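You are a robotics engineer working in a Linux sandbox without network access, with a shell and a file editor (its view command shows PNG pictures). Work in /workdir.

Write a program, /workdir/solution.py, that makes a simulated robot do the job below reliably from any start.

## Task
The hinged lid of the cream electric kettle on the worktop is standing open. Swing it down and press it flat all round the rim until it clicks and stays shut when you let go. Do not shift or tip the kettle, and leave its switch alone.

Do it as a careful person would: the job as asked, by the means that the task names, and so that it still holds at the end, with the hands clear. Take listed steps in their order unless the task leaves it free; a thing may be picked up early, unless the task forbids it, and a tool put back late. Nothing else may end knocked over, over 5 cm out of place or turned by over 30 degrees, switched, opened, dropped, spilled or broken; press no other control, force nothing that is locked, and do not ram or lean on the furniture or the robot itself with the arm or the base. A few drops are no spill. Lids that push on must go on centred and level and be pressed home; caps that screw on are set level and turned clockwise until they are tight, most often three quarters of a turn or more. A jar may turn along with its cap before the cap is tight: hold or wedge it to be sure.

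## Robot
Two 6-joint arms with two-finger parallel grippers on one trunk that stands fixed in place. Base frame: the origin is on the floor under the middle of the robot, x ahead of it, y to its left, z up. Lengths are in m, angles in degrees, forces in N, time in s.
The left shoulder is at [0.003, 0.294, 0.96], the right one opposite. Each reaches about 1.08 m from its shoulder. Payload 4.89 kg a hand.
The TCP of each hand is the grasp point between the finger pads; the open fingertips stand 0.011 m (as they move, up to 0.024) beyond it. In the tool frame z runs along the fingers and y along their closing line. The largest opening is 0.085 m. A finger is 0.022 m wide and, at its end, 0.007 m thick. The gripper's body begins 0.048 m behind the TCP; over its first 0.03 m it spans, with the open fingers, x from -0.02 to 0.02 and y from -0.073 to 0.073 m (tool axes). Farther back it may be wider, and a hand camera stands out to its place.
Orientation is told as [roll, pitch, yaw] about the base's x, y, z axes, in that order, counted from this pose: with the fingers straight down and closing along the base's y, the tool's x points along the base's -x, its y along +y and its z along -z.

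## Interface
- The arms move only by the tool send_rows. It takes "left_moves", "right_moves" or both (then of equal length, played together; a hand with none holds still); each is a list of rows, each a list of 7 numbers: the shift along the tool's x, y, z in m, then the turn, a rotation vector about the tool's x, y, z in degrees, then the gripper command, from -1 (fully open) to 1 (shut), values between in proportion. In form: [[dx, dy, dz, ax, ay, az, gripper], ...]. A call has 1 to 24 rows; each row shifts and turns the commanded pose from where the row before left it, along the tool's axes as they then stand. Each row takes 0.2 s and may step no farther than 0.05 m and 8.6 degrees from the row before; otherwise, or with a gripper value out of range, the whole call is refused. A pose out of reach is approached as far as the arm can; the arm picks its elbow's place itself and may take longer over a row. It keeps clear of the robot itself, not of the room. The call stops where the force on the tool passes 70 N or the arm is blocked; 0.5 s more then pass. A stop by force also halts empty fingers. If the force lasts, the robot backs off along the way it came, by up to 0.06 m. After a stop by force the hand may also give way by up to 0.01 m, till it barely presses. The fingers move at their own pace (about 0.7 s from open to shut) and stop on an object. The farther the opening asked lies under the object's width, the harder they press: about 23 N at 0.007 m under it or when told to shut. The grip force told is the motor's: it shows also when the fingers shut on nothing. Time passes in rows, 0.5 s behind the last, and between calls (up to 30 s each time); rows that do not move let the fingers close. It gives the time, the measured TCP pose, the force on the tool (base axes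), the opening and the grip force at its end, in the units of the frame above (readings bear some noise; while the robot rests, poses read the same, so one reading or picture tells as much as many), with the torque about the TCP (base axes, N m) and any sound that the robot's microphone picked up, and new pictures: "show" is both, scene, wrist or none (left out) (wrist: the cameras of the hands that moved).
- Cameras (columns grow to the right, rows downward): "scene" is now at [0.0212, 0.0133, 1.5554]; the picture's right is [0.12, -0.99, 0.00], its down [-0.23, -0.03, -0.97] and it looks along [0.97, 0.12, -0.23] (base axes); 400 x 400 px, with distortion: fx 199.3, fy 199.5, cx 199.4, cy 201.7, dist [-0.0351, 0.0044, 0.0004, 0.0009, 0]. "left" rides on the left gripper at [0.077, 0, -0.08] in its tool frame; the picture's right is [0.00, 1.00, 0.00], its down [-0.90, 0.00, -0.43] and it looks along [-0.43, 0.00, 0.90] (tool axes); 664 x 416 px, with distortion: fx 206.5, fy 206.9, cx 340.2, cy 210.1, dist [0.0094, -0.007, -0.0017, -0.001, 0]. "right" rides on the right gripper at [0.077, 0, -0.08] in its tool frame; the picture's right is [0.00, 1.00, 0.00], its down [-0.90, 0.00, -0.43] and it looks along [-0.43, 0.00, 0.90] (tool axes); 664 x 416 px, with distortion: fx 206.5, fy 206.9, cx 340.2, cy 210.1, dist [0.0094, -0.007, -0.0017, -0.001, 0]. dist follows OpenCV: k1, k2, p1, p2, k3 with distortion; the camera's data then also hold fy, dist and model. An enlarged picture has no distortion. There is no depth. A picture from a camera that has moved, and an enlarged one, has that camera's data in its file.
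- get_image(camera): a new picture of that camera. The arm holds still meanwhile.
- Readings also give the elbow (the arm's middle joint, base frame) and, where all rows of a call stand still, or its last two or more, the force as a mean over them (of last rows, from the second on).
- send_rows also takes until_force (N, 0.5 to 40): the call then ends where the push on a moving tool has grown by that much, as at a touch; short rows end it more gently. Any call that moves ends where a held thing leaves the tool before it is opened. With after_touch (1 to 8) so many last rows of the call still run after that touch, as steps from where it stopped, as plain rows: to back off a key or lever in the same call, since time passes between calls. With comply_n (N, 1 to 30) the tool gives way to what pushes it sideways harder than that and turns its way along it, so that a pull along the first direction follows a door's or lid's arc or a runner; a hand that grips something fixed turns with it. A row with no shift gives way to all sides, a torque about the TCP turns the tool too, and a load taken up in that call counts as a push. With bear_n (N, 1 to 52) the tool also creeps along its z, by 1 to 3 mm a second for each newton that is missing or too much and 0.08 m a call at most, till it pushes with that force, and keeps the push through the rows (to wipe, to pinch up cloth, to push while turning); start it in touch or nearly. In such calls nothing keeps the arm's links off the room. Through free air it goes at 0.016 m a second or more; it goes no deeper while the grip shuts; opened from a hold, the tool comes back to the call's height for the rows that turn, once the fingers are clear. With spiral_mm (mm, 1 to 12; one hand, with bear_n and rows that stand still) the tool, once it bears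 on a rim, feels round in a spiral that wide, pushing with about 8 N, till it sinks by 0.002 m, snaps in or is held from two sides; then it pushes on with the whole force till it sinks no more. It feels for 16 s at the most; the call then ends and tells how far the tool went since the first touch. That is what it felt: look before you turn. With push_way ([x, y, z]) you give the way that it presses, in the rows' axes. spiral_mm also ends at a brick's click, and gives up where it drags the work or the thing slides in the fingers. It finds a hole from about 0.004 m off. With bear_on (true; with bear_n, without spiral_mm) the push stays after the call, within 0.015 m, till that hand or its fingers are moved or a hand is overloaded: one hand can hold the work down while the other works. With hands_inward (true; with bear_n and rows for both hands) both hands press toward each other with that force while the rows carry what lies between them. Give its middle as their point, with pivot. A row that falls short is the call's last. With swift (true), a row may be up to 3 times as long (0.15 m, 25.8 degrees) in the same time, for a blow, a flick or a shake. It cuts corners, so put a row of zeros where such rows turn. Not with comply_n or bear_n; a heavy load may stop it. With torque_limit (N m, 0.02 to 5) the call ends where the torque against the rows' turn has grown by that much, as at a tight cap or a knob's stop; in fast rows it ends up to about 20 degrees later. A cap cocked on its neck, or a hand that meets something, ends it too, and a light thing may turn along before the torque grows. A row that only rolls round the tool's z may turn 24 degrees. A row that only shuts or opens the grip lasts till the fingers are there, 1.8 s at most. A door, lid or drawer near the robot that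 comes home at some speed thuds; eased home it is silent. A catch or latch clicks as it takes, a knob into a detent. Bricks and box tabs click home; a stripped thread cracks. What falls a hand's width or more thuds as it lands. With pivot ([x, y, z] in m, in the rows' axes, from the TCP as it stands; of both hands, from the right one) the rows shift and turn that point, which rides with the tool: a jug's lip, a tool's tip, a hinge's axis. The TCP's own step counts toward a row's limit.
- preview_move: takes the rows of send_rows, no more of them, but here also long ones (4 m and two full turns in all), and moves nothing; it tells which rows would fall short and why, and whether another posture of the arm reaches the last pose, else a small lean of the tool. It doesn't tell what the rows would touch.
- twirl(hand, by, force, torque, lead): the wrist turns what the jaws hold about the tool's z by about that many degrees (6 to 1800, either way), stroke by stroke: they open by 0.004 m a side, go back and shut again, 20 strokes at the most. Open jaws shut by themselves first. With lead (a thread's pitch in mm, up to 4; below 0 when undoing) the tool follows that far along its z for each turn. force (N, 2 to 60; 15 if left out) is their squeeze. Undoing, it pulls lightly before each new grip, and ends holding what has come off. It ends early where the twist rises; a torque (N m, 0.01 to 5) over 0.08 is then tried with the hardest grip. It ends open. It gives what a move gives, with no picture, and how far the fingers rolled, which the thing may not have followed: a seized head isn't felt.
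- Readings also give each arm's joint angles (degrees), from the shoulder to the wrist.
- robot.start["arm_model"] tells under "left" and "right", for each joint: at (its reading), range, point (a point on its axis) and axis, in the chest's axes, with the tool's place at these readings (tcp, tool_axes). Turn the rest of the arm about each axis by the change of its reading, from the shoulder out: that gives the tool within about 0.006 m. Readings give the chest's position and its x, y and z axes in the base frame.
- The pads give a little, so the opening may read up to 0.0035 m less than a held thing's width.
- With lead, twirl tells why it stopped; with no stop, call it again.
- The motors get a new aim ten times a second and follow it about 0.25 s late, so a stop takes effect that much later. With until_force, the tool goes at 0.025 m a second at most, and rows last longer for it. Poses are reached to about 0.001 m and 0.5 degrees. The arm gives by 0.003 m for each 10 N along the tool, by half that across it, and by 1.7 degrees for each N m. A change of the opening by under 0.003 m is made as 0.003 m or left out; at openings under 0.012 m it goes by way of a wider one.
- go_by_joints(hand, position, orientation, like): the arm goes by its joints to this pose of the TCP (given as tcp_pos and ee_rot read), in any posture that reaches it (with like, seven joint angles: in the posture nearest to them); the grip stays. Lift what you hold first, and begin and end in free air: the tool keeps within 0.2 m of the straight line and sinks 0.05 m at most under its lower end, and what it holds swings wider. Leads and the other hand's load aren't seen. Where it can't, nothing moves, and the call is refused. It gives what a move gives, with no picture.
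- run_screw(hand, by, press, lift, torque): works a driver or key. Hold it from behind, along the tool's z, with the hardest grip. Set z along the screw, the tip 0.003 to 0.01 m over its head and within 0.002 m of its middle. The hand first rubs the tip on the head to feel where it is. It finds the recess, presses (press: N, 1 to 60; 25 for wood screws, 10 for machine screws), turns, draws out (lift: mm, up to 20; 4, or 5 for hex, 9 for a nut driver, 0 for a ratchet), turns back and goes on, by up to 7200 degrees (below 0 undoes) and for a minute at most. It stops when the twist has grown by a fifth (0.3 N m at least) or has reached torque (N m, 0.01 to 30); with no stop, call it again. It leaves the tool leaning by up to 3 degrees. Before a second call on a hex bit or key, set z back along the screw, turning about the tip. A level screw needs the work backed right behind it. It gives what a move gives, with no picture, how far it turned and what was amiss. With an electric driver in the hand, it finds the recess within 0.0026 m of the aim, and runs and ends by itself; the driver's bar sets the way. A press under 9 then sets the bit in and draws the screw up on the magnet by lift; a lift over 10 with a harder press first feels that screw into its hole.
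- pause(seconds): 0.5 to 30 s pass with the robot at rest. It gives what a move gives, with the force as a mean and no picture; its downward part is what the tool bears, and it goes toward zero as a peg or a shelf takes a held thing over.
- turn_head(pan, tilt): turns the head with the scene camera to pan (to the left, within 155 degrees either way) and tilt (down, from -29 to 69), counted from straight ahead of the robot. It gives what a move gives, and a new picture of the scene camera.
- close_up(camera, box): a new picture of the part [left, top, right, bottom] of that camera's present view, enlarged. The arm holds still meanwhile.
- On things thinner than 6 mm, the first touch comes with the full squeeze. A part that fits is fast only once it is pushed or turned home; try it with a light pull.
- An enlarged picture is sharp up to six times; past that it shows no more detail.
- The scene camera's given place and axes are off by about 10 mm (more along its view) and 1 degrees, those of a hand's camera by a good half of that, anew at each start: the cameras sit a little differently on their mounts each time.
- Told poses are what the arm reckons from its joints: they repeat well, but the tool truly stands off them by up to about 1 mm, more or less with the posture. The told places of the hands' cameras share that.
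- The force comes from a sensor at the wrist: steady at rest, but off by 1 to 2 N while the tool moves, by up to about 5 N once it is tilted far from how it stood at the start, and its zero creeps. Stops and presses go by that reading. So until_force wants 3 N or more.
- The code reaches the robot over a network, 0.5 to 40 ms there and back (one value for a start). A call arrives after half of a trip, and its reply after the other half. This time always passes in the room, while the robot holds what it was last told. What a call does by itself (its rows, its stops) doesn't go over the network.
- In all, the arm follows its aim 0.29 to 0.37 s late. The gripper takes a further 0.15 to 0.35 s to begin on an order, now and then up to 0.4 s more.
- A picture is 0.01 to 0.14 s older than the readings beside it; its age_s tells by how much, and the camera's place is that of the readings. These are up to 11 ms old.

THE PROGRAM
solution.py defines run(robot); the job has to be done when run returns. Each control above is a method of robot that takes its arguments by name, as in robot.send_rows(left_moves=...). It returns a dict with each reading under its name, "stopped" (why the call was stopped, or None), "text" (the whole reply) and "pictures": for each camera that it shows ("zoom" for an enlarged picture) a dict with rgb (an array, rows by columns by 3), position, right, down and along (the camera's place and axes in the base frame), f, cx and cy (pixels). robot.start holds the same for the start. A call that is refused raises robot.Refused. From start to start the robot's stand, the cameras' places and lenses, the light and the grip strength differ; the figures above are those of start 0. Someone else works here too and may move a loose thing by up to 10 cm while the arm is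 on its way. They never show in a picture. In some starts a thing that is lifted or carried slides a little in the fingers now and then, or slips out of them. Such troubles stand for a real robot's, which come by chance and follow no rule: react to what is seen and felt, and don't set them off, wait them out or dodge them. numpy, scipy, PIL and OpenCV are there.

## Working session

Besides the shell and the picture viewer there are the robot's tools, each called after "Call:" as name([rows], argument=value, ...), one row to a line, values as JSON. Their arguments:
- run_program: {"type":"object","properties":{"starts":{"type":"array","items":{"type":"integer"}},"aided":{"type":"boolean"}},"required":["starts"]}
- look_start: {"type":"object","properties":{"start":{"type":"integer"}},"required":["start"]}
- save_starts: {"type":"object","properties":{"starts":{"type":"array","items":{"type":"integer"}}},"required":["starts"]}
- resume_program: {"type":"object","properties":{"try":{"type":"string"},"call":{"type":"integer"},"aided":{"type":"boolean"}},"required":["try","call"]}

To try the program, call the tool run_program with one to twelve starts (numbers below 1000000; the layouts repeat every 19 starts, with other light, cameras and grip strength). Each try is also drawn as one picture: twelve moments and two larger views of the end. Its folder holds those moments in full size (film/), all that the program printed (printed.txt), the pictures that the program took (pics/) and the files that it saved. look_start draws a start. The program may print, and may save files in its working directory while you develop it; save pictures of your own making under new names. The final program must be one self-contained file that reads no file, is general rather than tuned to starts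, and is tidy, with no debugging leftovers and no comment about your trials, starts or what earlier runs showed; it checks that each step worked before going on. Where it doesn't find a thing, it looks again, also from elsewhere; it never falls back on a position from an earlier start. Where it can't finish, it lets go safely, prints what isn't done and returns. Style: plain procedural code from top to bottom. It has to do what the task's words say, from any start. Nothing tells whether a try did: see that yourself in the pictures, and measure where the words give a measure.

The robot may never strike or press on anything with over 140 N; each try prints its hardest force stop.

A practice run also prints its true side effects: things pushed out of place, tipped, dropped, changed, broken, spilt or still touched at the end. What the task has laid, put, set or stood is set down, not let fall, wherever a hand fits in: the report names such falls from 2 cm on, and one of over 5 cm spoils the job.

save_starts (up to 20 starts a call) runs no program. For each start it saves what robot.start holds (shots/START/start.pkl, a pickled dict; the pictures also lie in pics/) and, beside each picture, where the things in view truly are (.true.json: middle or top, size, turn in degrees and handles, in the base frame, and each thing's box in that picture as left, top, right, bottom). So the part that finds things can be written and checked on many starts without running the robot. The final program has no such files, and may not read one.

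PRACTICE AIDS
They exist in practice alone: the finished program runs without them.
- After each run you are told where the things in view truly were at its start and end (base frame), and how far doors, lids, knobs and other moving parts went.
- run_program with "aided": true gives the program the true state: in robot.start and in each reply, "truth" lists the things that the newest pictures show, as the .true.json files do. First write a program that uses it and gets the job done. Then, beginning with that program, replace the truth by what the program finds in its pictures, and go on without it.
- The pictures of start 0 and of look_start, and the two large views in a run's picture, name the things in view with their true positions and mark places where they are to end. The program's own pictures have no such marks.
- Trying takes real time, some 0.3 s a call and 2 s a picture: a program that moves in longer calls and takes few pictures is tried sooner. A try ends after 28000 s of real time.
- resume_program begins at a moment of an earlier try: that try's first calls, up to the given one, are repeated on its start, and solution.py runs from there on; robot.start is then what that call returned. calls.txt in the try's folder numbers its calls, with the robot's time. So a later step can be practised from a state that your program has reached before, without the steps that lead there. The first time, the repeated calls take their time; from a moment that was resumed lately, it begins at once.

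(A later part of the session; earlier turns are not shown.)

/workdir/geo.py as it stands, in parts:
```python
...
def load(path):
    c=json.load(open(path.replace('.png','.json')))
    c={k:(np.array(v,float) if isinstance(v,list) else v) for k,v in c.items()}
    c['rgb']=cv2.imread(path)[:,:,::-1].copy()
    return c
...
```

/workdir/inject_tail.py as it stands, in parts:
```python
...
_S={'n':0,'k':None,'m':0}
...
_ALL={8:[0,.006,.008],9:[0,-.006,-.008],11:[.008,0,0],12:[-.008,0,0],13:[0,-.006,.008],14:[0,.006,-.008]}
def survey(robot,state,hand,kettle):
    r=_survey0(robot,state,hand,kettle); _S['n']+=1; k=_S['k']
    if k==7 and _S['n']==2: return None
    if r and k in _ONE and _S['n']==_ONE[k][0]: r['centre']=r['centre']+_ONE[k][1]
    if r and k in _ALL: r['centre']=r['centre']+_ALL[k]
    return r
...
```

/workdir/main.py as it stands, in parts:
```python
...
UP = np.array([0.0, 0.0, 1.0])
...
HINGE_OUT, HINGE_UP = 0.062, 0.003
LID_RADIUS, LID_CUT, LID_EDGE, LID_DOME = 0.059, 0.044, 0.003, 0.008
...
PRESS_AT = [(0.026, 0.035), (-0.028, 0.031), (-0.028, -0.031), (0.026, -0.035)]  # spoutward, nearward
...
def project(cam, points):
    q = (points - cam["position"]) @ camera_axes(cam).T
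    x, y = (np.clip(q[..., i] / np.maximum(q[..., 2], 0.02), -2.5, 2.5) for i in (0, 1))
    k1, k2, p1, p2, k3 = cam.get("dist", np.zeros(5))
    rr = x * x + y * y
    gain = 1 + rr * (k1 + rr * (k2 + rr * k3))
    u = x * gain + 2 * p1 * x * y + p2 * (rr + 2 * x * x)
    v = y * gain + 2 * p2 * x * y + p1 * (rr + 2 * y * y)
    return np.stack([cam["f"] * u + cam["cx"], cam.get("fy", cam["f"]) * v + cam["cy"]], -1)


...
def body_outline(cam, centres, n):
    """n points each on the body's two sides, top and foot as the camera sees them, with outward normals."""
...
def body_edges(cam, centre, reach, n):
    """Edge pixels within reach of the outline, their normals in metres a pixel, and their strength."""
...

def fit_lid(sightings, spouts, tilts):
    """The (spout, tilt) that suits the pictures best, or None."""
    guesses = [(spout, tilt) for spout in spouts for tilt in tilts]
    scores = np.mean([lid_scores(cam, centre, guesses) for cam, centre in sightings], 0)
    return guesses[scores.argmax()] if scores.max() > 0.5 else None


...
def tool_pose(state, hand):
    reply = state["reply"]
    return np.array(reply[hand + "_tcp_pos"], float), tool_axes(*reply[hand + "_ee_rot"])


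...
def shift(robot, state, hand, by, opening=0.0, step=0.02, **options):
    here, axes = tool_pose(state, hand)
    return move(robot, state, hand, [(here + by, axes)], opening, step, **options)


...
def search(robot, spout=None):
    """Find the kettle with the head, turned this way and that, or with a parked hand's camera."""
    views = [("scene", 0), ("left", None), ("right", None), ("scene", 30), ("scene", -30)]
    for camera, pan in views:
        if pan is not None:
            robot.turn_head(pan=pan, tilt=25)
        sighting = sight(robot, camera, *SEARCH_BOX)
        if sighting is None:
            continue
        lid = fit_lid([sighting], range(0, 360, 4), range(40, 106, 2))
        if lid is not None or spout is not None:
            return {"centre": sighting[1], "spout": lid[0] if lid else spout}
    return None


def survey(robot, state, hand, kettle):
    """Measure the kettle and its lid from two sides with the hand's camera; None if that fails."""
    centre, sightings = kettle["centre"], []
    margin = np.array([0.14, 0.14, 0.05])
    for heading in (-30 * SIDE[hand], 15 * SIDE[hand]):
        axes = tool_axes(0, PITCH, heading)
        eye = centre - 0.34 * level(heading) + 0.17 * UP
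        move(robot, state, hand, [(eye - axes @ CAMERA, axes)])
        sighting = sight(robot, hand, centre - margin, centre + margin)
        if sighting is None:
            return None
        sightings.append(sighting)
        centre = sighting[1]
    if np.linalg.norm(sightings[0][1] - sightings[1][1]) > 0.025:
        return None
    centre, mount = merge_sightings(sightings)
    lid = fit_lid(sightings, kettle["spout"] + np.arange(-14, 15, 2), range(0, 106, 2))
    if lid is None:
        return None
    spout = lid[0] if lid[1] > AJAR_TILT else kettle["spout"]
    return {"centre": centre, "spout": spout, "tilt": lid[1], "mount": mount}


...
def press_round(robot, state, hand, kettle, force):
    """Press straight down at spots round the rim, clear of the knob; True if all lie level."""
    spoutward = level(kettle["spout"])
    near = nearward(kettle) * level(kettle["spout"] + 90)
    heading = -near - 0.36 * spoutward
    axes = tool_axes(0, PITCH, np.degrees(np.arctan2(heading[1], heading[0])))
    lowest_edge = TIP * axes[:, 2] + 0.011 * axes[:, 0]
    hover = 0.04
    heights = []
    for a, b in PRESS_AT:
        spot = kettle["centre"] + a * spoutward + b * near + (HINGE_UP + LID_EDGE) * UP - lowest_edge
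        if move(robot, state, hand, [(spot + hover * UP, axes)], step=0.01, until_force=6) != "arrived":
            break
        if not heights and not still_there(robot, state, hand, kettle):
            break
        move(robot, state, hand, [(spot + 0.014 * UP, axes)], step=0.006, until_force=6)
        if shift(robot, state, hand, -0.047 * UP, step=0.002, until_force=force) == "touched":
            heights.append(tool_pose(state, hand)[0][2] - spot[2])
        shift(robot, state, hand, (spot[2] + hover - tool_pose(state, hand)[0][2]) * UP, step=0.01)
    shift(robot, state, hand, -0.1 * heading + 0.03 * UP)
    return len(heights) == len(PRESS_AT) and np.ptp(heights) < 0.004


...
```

```bash
cd /workdir && sed -n 10,26p runs/011_start4/log.txt | sed -E 's/J\[[^]]*\]//' | cut -c1-170; grep lidsc runs/011_start0/log.txt | head -2; python - <<'E'
import pickle,numpy as np,cv2,sys
sys.path.insert(0,'/workdir')
import main as M
ims=[]
for k in (4,3,1,2):
    D=pickle.load(open(f'/workdir/runs/011_start{k}/data.pkl','rb'))
    _,cam,c0,c,_=D[3]
    im=cv2.resize(cam['rgb'][...,::-1].copy(),None,fx=1.2,fy=1.2)
    for cc,col in ((c0,(0,0,255)),(c,(0,255,0))):
        if cc is None: continue
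        for p in M.project(cam,M.body_outline(cam,cc,24)[0]): cv2.circle(im,tuple(int(v*1.2) for v in p),2,col,-1)
    print(k,c0,c); ims.append(im)
cv2.imwrite('/workdir/dbg_still.png',np.vstack([np.hstack(ims[:2]),np.hstack(ims[2:])]))
E
```

```text
lidsc best [88 80] 1.08 | shut 0.51 mid 0.37 open 1.08
lidsc best [86 84] 0.86 | shut 0.35 mid 0.52 open 0.86
survey {'centre': [0.7401, 0.0576, 1.1285], 'spout': 88, 'tilt': 82, 'mount': [-0.0073, 0.0004, 0.0016]}
move arrived t=13.3 [0.5188, 0.026, 1.2114] F[-1.2, 1.5, -1.3] w0.0605    [('lid', 82.0, [0.821, 0.004, 1.186]), ('', 0, [0.82, 0.026, 1.028])]
move arrived t=17.6 [0.6092, 0.0212, 1.2115] F[-1.3, 1.7, -1.5] w0.0605    [('lid', 82.0, [0.821, 0.004, 1.186]), ('', 0, [0.82, 0.026, 1.028])]
fit_bo [0.7316 0.0573 1.1337]
still_ True
move arrived t=21.9 [0.6791, 0.0189, 1.212] F[-1.4, 1.2, -1.4] w0.0605    [('lid', 82.0, [0.821, 0.004, 1.186]), ('', 0, [0.82, 0.026, 1.028])]
move arrived t=23.6 [0.6792, 0.019, 1.2118] F[-1.4, 1.4, -1.8] w0.0203    [('lid', 82.0, [0.821, 0.004, 1.186]), ('', 0, [0.82, 0.026, 1.028])]
move arrived t=27.4 [0.6805, 0.0706, 1.1708] F[-1.2, 1.0, -1.7] w0.0203    [('lid', 82.0, [0.821, 0.004, 1.186]), ('', 0, [0.82, 0.026, 1.028])]
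move arrived t=32.9 [0.6809, 0.0814, 1.134] F[-1.3, 1.3, -1.8] w0.0203    [('lid', 82.0, [0.821, 0.004, 1.186]), ('', 0, [0.82, 0.026, 1.028])]
move arrived t=33.8 [0.6809, 0.0813, 1.1367] F[-1.0, 1.4, -1.9] w0.0203    [('lid', 82.0, [0.821, 0.004, 1.186]), ('', 0, [0.82, 0.026, 1.028])]
move arrived t=36.5 [0.6411, 0.0825, 1.1367] F[-0.9, 1.0, -1.9] w0.0203    [('lid', 82.0, [0.821, 0.004, 1.186]), ('', 0, [0.82, 0.026, 1.028])]
move arrived t=38.1 [0.561, 0.085, 1.1372] F[-0.7, 1.6, -1.9] w0.0203    [('lid', 82.0, [0.821, 0.004, 1.186]), ('', 0, [0.82, 0.026, 1.028])]
swing_ True
move arrived t=42.0 [0.5418, 0.1728, 1.3048] F[-0.2, 0.3, -0.6] w0.0    [('lid', 82.0, [0.821, 0.004, 1.186]), ('', 0, [0.82, 0.026, 1.028])]
fit_bo [0.8176 0.0494 1.1286]
lidsc best [84 82] 0.73 | shut -1.00 mid -1.00 open 0.73
lidsc best [88 78] 0.82 | shut 0.44 mid 0.22 open 0.82
4 [0.74104205 0.05068145 1.13135066] [0.73159154 0.05731834 1.13373239]
3 [1.00448455 0.05626278 1.1246781 ] None
1 [0.81410085 0.1141881  1.12279565] None
2 [ 0.87090862 -0.00455359  1.12822727] None
```

View /workdir/dbg_still.png

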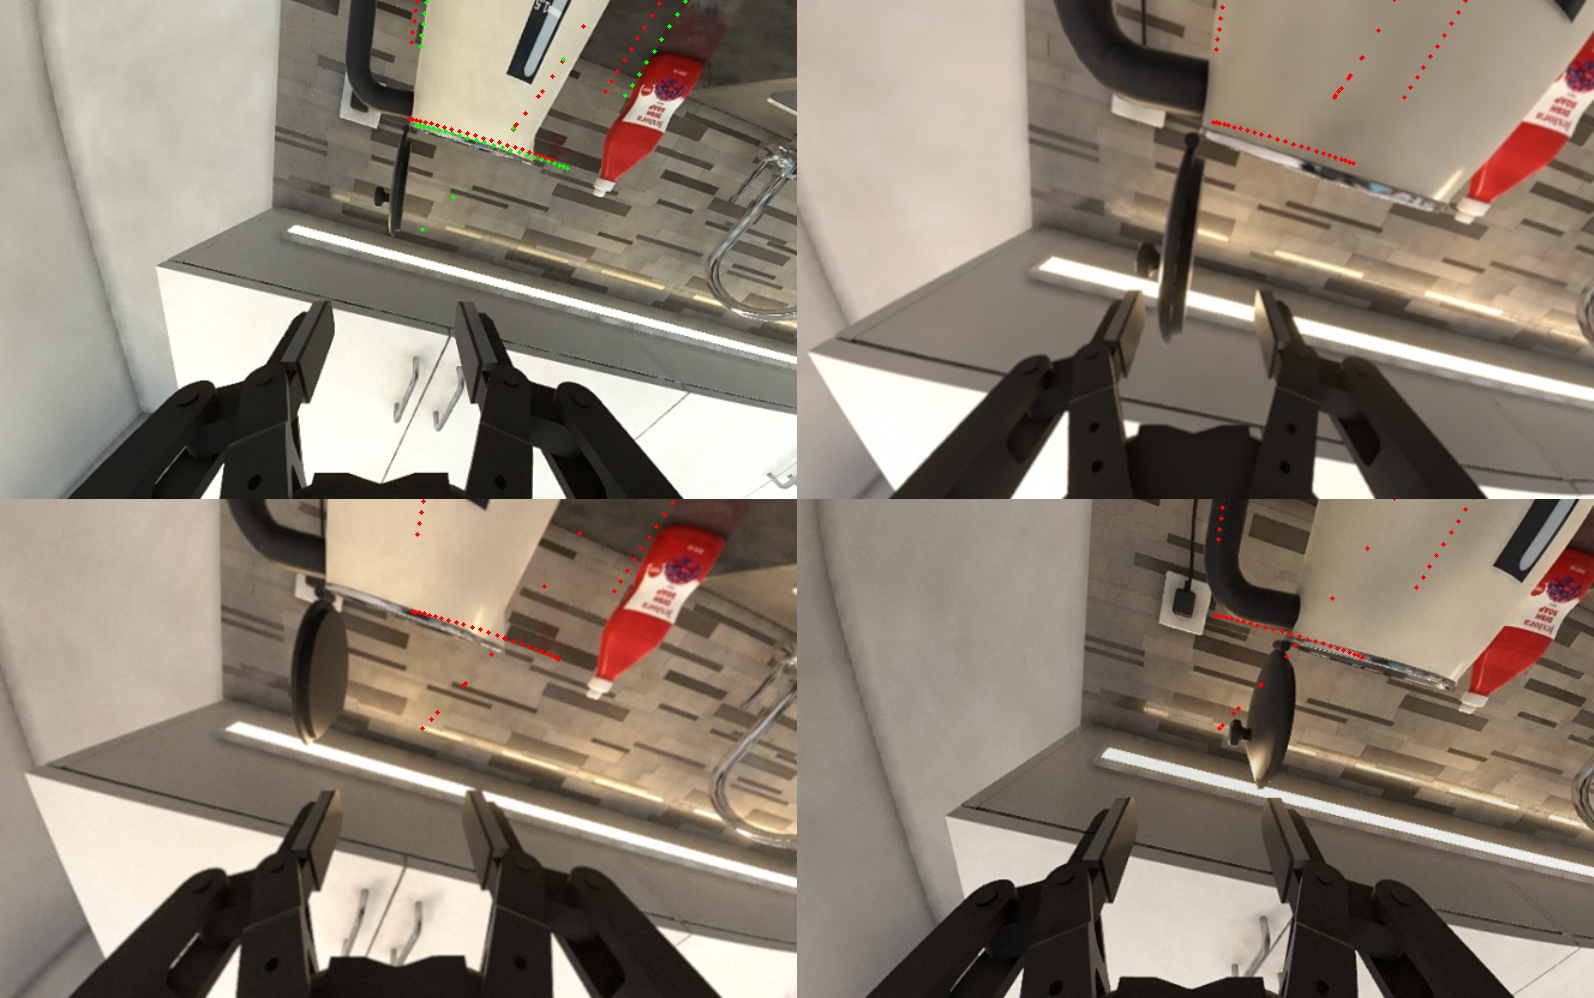

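```bash
cd /workdir && python - <<'E'
s=open('main.py').read()
s=s.replace("""    x, y = (np.clip(q[..., i] / np.maximum(q[..., 2], 0.02), -2.5, 2.5) for i in (0, 1))
    k1, k2, p1, p2, k3 = cam.get("dist", np.zeros(5))
    rr = x * x + y * y
""","""    x, y = (q[..., i] / np.maximum(q[..., 2], 0.02) for i in (0, 1))
    k1, k2, p1, p2, k3 = cam.get("dist", np.zeros(5))
    rr = np.minimum(x * x + y * y, 4.0)  # the lens model holds only within the picture
""")
open('main.py','w').write(s)
E
cat > t_edges.py <<'E'
import pickle,glob,numpy as np,main as M
from scipy.optimize import least_squares
def fb(cam,centre,n=24):
    for reach in (0.02, 0.012, 0.008, 0.005):
        pixels, normals, strength = M.body_edges(cam, centre, reach, n)
        sharp = strength > 10
        def misfit_mm(c):
            return 1000 * sharp * np.sum((M.project(cam, M.body_outline(cam, c, n)[0]) - pixels) * normals, 1)
        fit = least_squares(misfit_mm, centre, loss="cauchy", f_scale=120 * reach, x_scale=0.01)
        centre = fit.x
    ag=(sharp & (np.abs(fit.fun) < 2)).reshape(4,n).sum(1); vis=np.isfinite(strength).reshape(4,n).sum(1)
    return centre,ag,vis
for d in sorted(glob.glob('runs/01[01]_*')):
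    D=pickle.load(open(d+'/data.pkl','rb')); out=[]
    for _,cam,c0,c,_ in D:
        cc,ag,vis=fb(cam,c0)
        out.append(('W' if 'dist' in cam and np.any(cam['dist']) else 'z')+('!' if c is None else '')+' '+','.join(f'{a}/{v}' for a,v in zip(ag,vis))+(f' d{1000*np.linalg.norm(cc-c0):.0f}' if 'dist' in cam and np.any(cam['dist']) else ''))
    print(d[5:]); print('   ',' | '.join(o for o in out if o[0]=='W')); print('   ',' | '.join([o for o in out if o[0]=='z'][:5]))
E
python t_edges.py
```

```text
010_start1
    W 9/9,4/4,23/24,0/0 d4 | W 24/24,23/23,22/24,0/0 d4
    z 18/24,24/24,23/24,23/24 | z 24/24,24/24,20/24,24/24 | z 24/24,24/24,24/24,23/24 | z 24/24,24/24,20/24,24/24 | z 24/24,23/24,24/24,22/24
010_start12
    W 8/8,4/4,24/24,0/0 d3 | W 24/24,23/23,22/24,0/0 d5
    z 16/24,24/24,24/24,22/24 | z 24/24,24/24,20/24,24/24 | z 24/24,23/24,24/24,22/24 | z 24/24,24/24,20/24,23/24 | z 24/24,23/24,24/24,22/24
010_start14
    W 6/6,2/2,20/24,0/0 d3 | W 22/22,19/19,22/24,0/0 d3
    z 15/24,24/24,24/24,23/24 | z 24/24,24/24,20/24,23/24 | z 24/24,24/24,24/24,23/24 | z 24/24,24/24,20/24,24/24 | z 24/24,24/24,24/24,23/24
010_start15
    W 10/10,5/5,21/24,0/0 d3 | W 23/24,24/24,22/24,0/0 d3
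    z 13/24,24/24,24/24,22/24 | z 24/24,24/24,19/24,24/24 | z 24/24,24/24,24/24,22/24 | z 24/24,24/24,19/24,24/24 | z 24/24,24/24,23/24,22/24
010_start16
    W 7/7,4/4,23/24,0/0 d6 | W 24/24,21/21,22/24,0/0 d5
    z 24/24,23/24,24/24,22/24 | z 24/24,24/24,20/24,24/24 | z 24/24,23/24,24/24,22/24 | z 24/24,24/24,20/24,24/24 | z 24/24,23/24,24/24,22/24
010_start17
    W 8/8,5/5,19/24,0/0 d7 | W 24/24,24/24,23/24,0/0 d4
    z 9/24,24/24,24/24,23/24 | z 24/24,24/24,20/24,23/24 | z 24/24,24/24,24/24,22/24 | z 24/24,24/24,20/24,23/24 | z 24/24,23/24,24/24,22/24
010_start18
    W 9/9,6/6,24/24,0/0 d4 | W 24/24,24/24,22/24,0/0 d2
    z 17/24,24/24,24/24,23/24 | z 24/24,24/24,21/24,23/24 | z 24/24,23/24,24/24,22/24 | z 24/24,24/24,20/24,24/24 | z 24/24,23/24,24/24,22/24
010_start19
    W 10/10,6/6,24/24,0/0 d1 | W 24/24,24/24,22/24,0/0 d4
    z 23/24,24/24,24/24,23/24 | z 24/24,24/24,20/24,24/24 | z 24/24,23/24,24/24,22/24 | z 24/24,24/24,19/24,24/24 | z 24/24,24/24,24/24,22/24
010_start2
    W 7/7,3/3,24/24,0/0 d4 | W 24/24,21/21,22/24,0/0 d4
    z 16/24,24/24,21/24,23/24 | z 24/24,24/24,19/24,24/24 | z 24/24,23/24,24/24,22/24 | z 24/24,24/24,20/24,24/24 | z 24/24,23/24,24/24,22/24
010_start5
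    W 11/11,6/6,24/24,0/0 d2 | W 20/24,24/24,21/24,0/0 d5
    z 20/24,24/24,24/24,23/24 | z 24/24,24/24,18/24,24/24 | z 24/24,24/24,19/24,22/24 | z 24/24,24/24,17/24,24/24 | z 24/24,24/24,18/24,22/24
010_start8
    W 10/10,6/6,24/24,0/0 d4 | W 24/24,24/24,22/24,0/0 d2
    z 20/24,24/24,24/24,23/24 | z 24/24,24/24,21/24,23/24 | z 24/24,23/24,24/24,22/24 | z 24/24,24/24,21/24,23/24 | z 24/24,23/24,23/24,22/24
010_start9
    W 5/5,2/2,24/24,0/0 d4 | W 22/22,18/18,22/24,0/0 d4
    z 24/24,22/24,14/24,22/24 | z 24/24,24/24,18/24,23/24 | z 24/24,23/24,14/24,22/24 | z 24/24,24/24,18/24,23/24 | z 24/24,23/24,17/24,22/24
011_start0
    W 6/6,3/3,23/24,0/0 d6 | W 22/22,21/21,22/24,0/0 d4
    z 24/24,24/24,17/24,23/24 | z 24/24,24/24,20/24,24/24 | z 24/24,24/24,24/24,22/24 | z 24/24,24/24,20/24,23/24 | z 24/24,24/24,24/24,22/24
011_start1
    W! 1/1,0/0,16/24,0/0 d95 | W 9/9,4/4,24/24,0/0 d4 | W 24/24,23/23,22/24,0/0 d4
    z 17/24,24/24,23/24,23/24 | z 24/24,24/24,20/24,24/24 | z 24/24,24/24,24/24,23/24 | z 24/24,24/24,18/24,24/24 | z 24/24,24/24,24/24,23/24
011_start10
    W 10/10,6/6,23/24,0/0 d2
    z 16/24,24/24,21/24,23/24 | z 23/24,24/24,20/24,23/24 | z 24/24,23/24,24/24,22/24
011_start11
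    W 10/10,5/5,24/24,0/0 d3 | W 23/24,20/20,22/24,0/0 d10
    z 16/24,24/24,23/24,23/24 | z 24/24,24/24,19/24,24/24 | z 24/24,23/24,24/24,22/24 | z 24/24,24/24,20/24,24/24 | z 24/24,24/24,24/24,23/24
011_start2
    W! 4/6,4/4,20/24,0/0 d27 | W 7/7,3/3,24/24,0/0 d4 | W 24/24,20/20,22/24,0/0 d4
    z 15/24,24/24,20/24,23/24 | z 24/24,24/24,19/24,24/24 | z 24/24,23/24,24/24,22/24 | z 17/24,24/24,22/24,23/24 | z 24/24,24/24,24/24,22/24
011_start3
    W! 0/24,0/24,0/24,0/24 d4654 | W 10/10,6/6,24/24,0/0 d5 | W 24/24,24/24,22/24,0/0 d3
    z 24/24,24/24,24/24,22/24 | z 24/24,24/24,20/24,24/24 | z 24/24,23/24,22/24,22/24 | z 24/24,24/24,24/24,22/24 | z 24/24,24/24,20/24,24/24
011_start4
    W 4/8,4/4,19/24,0/0 d12 | W 8/8,4/4,23/24,0/0 d5 | W 24/24,22/22,22/24,0/0 d4
    z 24/24,23/24,15/24,22/24 | z 24/24,24/24,20/24,24/24 | z 24/24,23/24,24/24,22/24 | z 24/24,24/24,21/24,22/24 | z 24/24,22/24,24/24,22/24
011_start5
    W 10/10,5/5,24/24,0/0 d2 | W! 0/11,13/14,7/24,0/0 d60 | W 18/24,24/24,21/24,0/0 d6
    z 19/24,24/24,24/24,23/24 | z 24/24,24/24,18/24,24/24 | z 24/24,24/24,19/24,22/24 | z 24/24,24/24,19/24,24/24 | z 24/24,24/24,19/24,22/24
011_start6
    W 8/8,3/3,23/24,0/0 d5 | W! 3/17,0/18,3/24,0/0 d17 | W 22/22,20/20,22/24,0/0 d3
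    z 22/24,24/24,24/24,22/24 | z 24/24,24/24,20/24,24/24 | z 24/24,24/24,24/24,23/24 | z 24/24,24/24,20/24,24/24 | z 24/24,23/24,24/24,23/24
011_start7
    W 6/6,2/2,24/24,0/0 d2 | W 23/23,20/20,22/24,0/0 d3
    z 20/24,24/24,24/24,22/24 | z 24/24,24/24,20/24,24/24 | z 24/24,24/24,24/24,23/24 | z 24/24,24/24,21/24,23/24 | z 24/24,24/24,24/24,23/24
011_start8
    W 8/8,4/4,21/24,0/0 d8 | W 24/24,23/23,22/24,0/0 d8
    z 20/24,24/24,24/24,23/24 | z 24/24,24/24,21/24,23/24 | z 24/24,22/24,24/24,22/24 | z 24/24,24/24,20/24,24/24 | z 24/24,23/24,23/24,22/24
011_start9
    W 7/7,4/4,24/24,0/0 d7 | W 22/22,20/20,23/24,0/0 d11
    z 24/24,22/24,14/24,22/24 | z 24/24,24/24,17/24,23/24 | z 24/24,23/24,17/24,22/24 | z 24/24,24/24,14/24,23/24 | z 24/24,23/24,13/24,22/24
```

```bash
cd /workdir && python - <<'E'
s=open('main.py').read()
def rep(a,b):
    global s
    assert s.count(a)==1,a
    s=s.replace(a,b)
rep('''def fit_lid(sightings, spouts, tilts):
    """The (spout, tilt) that suits the pictures best, or None."""''','''def fit_lid(sightings, spouts, tilts, least_score):
    """The (spout, tilt) that suits the pictures best, or None."""''')
rep("if scores.max() > 0.5 else None","if scores.max() > least_score else None")
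rep("range(0, 360, 4), range(40, 106, 2))","range(0, 360, 4), range(40, 106, 2), 0.6)")
rep("np.arange(-14, 15, 2), range(0, 106, 2))","np.arange(-14, 15, 2), range(0, 106, 2), 0.4)")
rep('''    hover = 0.04
    heights = []
    for a, b in PRESS_AT:
        spot = kettle["centre"] + a * spoutward + b * near + (HINGE_UP + LID_EDGE) * UP - lowest_edge
''','''    on_lid = kettle["centre"] + (HINGE_UP + LID_EDGE) * UP - lowest_edge
    hover = 0.04
    heights = []
    for a, b in PRESS_AT:
        spot = on_lid + a * spoutward + b * near
''')
rep('''            heights.append(tool_pose(state, hand)[0][2] - spot[2])
        shift(robot, state, hand, (spot[2] + hover - tool_pose(state, hand)[0][2]) * UP, step=0.01)
''','''            on_lid[2] = tool_pose(state, hand)[0][2]
            heights.append(on_lid[2])
        shift(robot, state, hand, (on_lid[2] + hover - tool_pose(state, hand)[0][2]) * UP, step=0.01)
''')
open('main.py','w').write(s)
t=open('inject_tail.py').read()
import re
t=re.sub(r"_ONE=.*\n","_ONE={}\n",t)
t=re.sub(r"_ALL=.*\n","_ALL={12:[0,0,-.019],2:[0,0,.017],1:[0,.012,0],16:[0,-.012,0],15:[.016,0,0],5:[-.016,0,0],3:[.01,-.008,-.012],17:[-.01,.008,.012]}\n",t)
t=t.replace("if r and k in _ALL: r['centre']=r['centre']+_ALL[k]","if r and k in _ALL: r['centre']=r['centre']+_ALL[k]")
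t+='''
_st0=still_there
def still_there(robot,state,hand,kettle):
    k=dict(kettle); k['centre']=k['centre']-_ALL.get(_S['k'],0)
    return _st0(robot,state,hand,k)
'''
open('inject_tail.py','w').write(t)
E
cat main.py inject_tail.py debug_tail.py > solution.py && python -c "import solution"
```

```text
(no output)
```

Call:
run_program(starts=[12,2,1,16,15,5,3,17], aided=true)

```text
start 12: the program ran to its end; ended at 93 s after 52 calls; force stops 0; side effects: none; picture: runs/012_start12/film.png
truly, at the start (base frame, m): kettle lid middle [0.871, 0.004, 1.186], turned to 82.0 degrees (shut 0.0, open 82.0)
truly, at the end (base frame, m): kettle lid middle [0.87, 0.054, 1.129], turned to -0.0 degrees (shut 0.0, open 82.0)
truly, parts that move: kettle lid turns from 0 (shut) to 82 (open) degrees: 82 at the start, -0 to 82 on the way, -0 at the end; kettle switch turns from 0 (shut) to 14 (open) degrees: 0 at the start, 0 to 0 on the way, 0 at the end
scenario 12
The lid is shut, has clicked and stays down.

start 2: the program ran to its end; ended at 99 s after 52 calls; force stops 0; side effects: none; picture: runs/012_start2/film.png
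truly, at the start (base frame, m): kettle lid middle [0.871, 0.005, 1.186], turned to 82.0 degrees (shut 0.0, open 82.0)
truly, at the end (base frame, m): kettle lid middle [0.87, 0.055, 1.129], turned to -0.0 degrees (shut 0.0, open 82.0)
truly, parts that move: kettle lid turns from 0 (shut) to 82 (open) degrees: 82 at the start, -0 to 82 on the way, -0 at the end; kettle switch turns from 0 (shut) to 14 (open) degrees: 0 at the start, 0 to 0 on the way, 0 at the end
scenario 2
The lid is shut, has clicked and stays down.

start 1: the program ran to its end; ended at 94 s after 52 calls; force stops 0; side effects: none; picture: runs/012_start1/film.png
truly, at the start (base frame, m): kettle lid middle [0.821, 0.004, 1.186], turned to 82.0 degrees (shut 0.0, open 82.0)
truly, at the end (base frame, m): kettle lid middle [0.82, 0.054, 1.129], turned to -0.0 degrees (shut 0.0, open 82.0)
truly, parts that move: kettle lid turns from 0 (shut) to 82 (open) degrees: 82 at the start, -0 to 82 on the way, -0 at the end; kettle switch turns from 0 (shut) to 14 (open) degrees: 0 at the start, 0 to 0 on the way, 0 at the end
scenario 1
The lid is shut, has clicked and stays down.

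start 16: the program ran to its end; ended at 95 s after 52 calls; force stops 0; side effects: none; picture: runs/012_start16/film.png
truly, at the start (base frame, m): kettle lid middle [0.871, 0.004, 1.186], turned to 82.0 degrees (shut 0.0, open 82.0)
truly, at the end (base frame, m): kettle lid middle [0.87, 0.054, 1.129], turned to -0.0 degrees (shut 0.0, open 82.0)
truly, parts that move: kettle lid turns from 0 (shut) to 82 (open) degrees: 82 at the start, -0 to 82 on the way, -0 at the end; kettle switch turns from 0 (shut) to 14 (open) degrees: 0 at the start, 0 to 0 on the way, 0 at the end
scenario 16
The lid is shut, has clicked and stays down.

start 15: the program ran to its end; ended at 100 s after 53 calls; force stops 0; side effects: none; picture: runs/012_start15/film.png
truly, at the start (base frame, m): kettle lid middle [0.871, 0.004, 1.186], turned to 82.0 degrees (shut 0.0, open 82.0)
truly, at the end (base frame, m): kettle lid middle [0.873, 0.052, 1.129], turned to -0.0 degrees (shut 0.0, open 82.0)
truly, parts that move: kettle lid turns from 0 (shut) to 82 (open) degrees: 82 at the start, -0 to 82 on the way, -0 at the end; kettle switch turns from 0 (shut) to 14 (open) degrees: 0 at the start, 0 to 0 on the way, 0 at the end
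scenario 15
The lid is shut, has clicked and stays down.

start 5: the program ran to its end; ended at 146 s after 76 calls; force stops 0; side effects: none; picture: runs/012_start5/film.png
truly, at the start (base frame, m): kettle lid middle [0.871, 0.004, 1.186], turned to 82.0 degrees (shut 0.0, open 82.0)
truly, at the end (base frame, m): kettle lid middle [0.868, 0.053, 1.129], turned to -0.0 degrees (shut 0.0, open 82.0)
truly, parts that move: kettle lid turns from 0 (shut) to 82 (open) degrees: 82 at the start, -0 to 82 on the way, -0 at the end; kettle switch turns from 0 (shut) to 14 (open) degrees: 0 at the start, 0 to 0 on the way, 0 at the end
scenario 5
The lid is shut, has clicked and stays down.

start 3: the program ran to its end; ended at 95 s after 52 calls; force stops 0; side effects: none; picture: runs/012_start3/film.png
truly, at the start (base frame, m): kettle lid middle [0.921, 0.004, 1.186], turned to 82.0 degrees (shut 0.0, open 82.0)
truly, at the end (base frame, m): kettle lid middle [0.921, 0.054, 1.129], turned to -0.0 degrees (shut 0.0, open 82.0)
truly, parts that move: kettle lid turns from 0 (shut) to 82 (open) degrees: 82 at the start, -0 to 82 on the way, -0 at the end; kettle switch turns from 0 (shut) to 14 (open) degrees: 0 at the start, 0 to 0 on the way, 0 at the end
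scenario 3
The lid is shut, has clicked and stays down.

start 17: the program ran to its end; ended at 100 s after 52 calls; force stops 0; side effects: none; picture: runs/012_start17/film.png
truly, at the start (base frame, m): kettle lid middle [0.871, 0.004, 1.186], turned to 82.0 degrees (shut 0.0, open 82.0)
truly, at the end (base frame, m): kettle lid middle [0.869, 0.052, 1.129], turned to -0.0 degrees (shut 0.0, open 82.0)
truly, parts that move: kettle lid turns from 0 (shut) to 82 (open) degrees: 82 at the start, -0 to 82 on the way, -0 at the end; kettle switch turns from 0 (shut) to 14 (open) degrees: 0 at the start, 0 to 0 on the way, 0 at the end
scenario 17
The lid is shut, has clicked and stays down.
```

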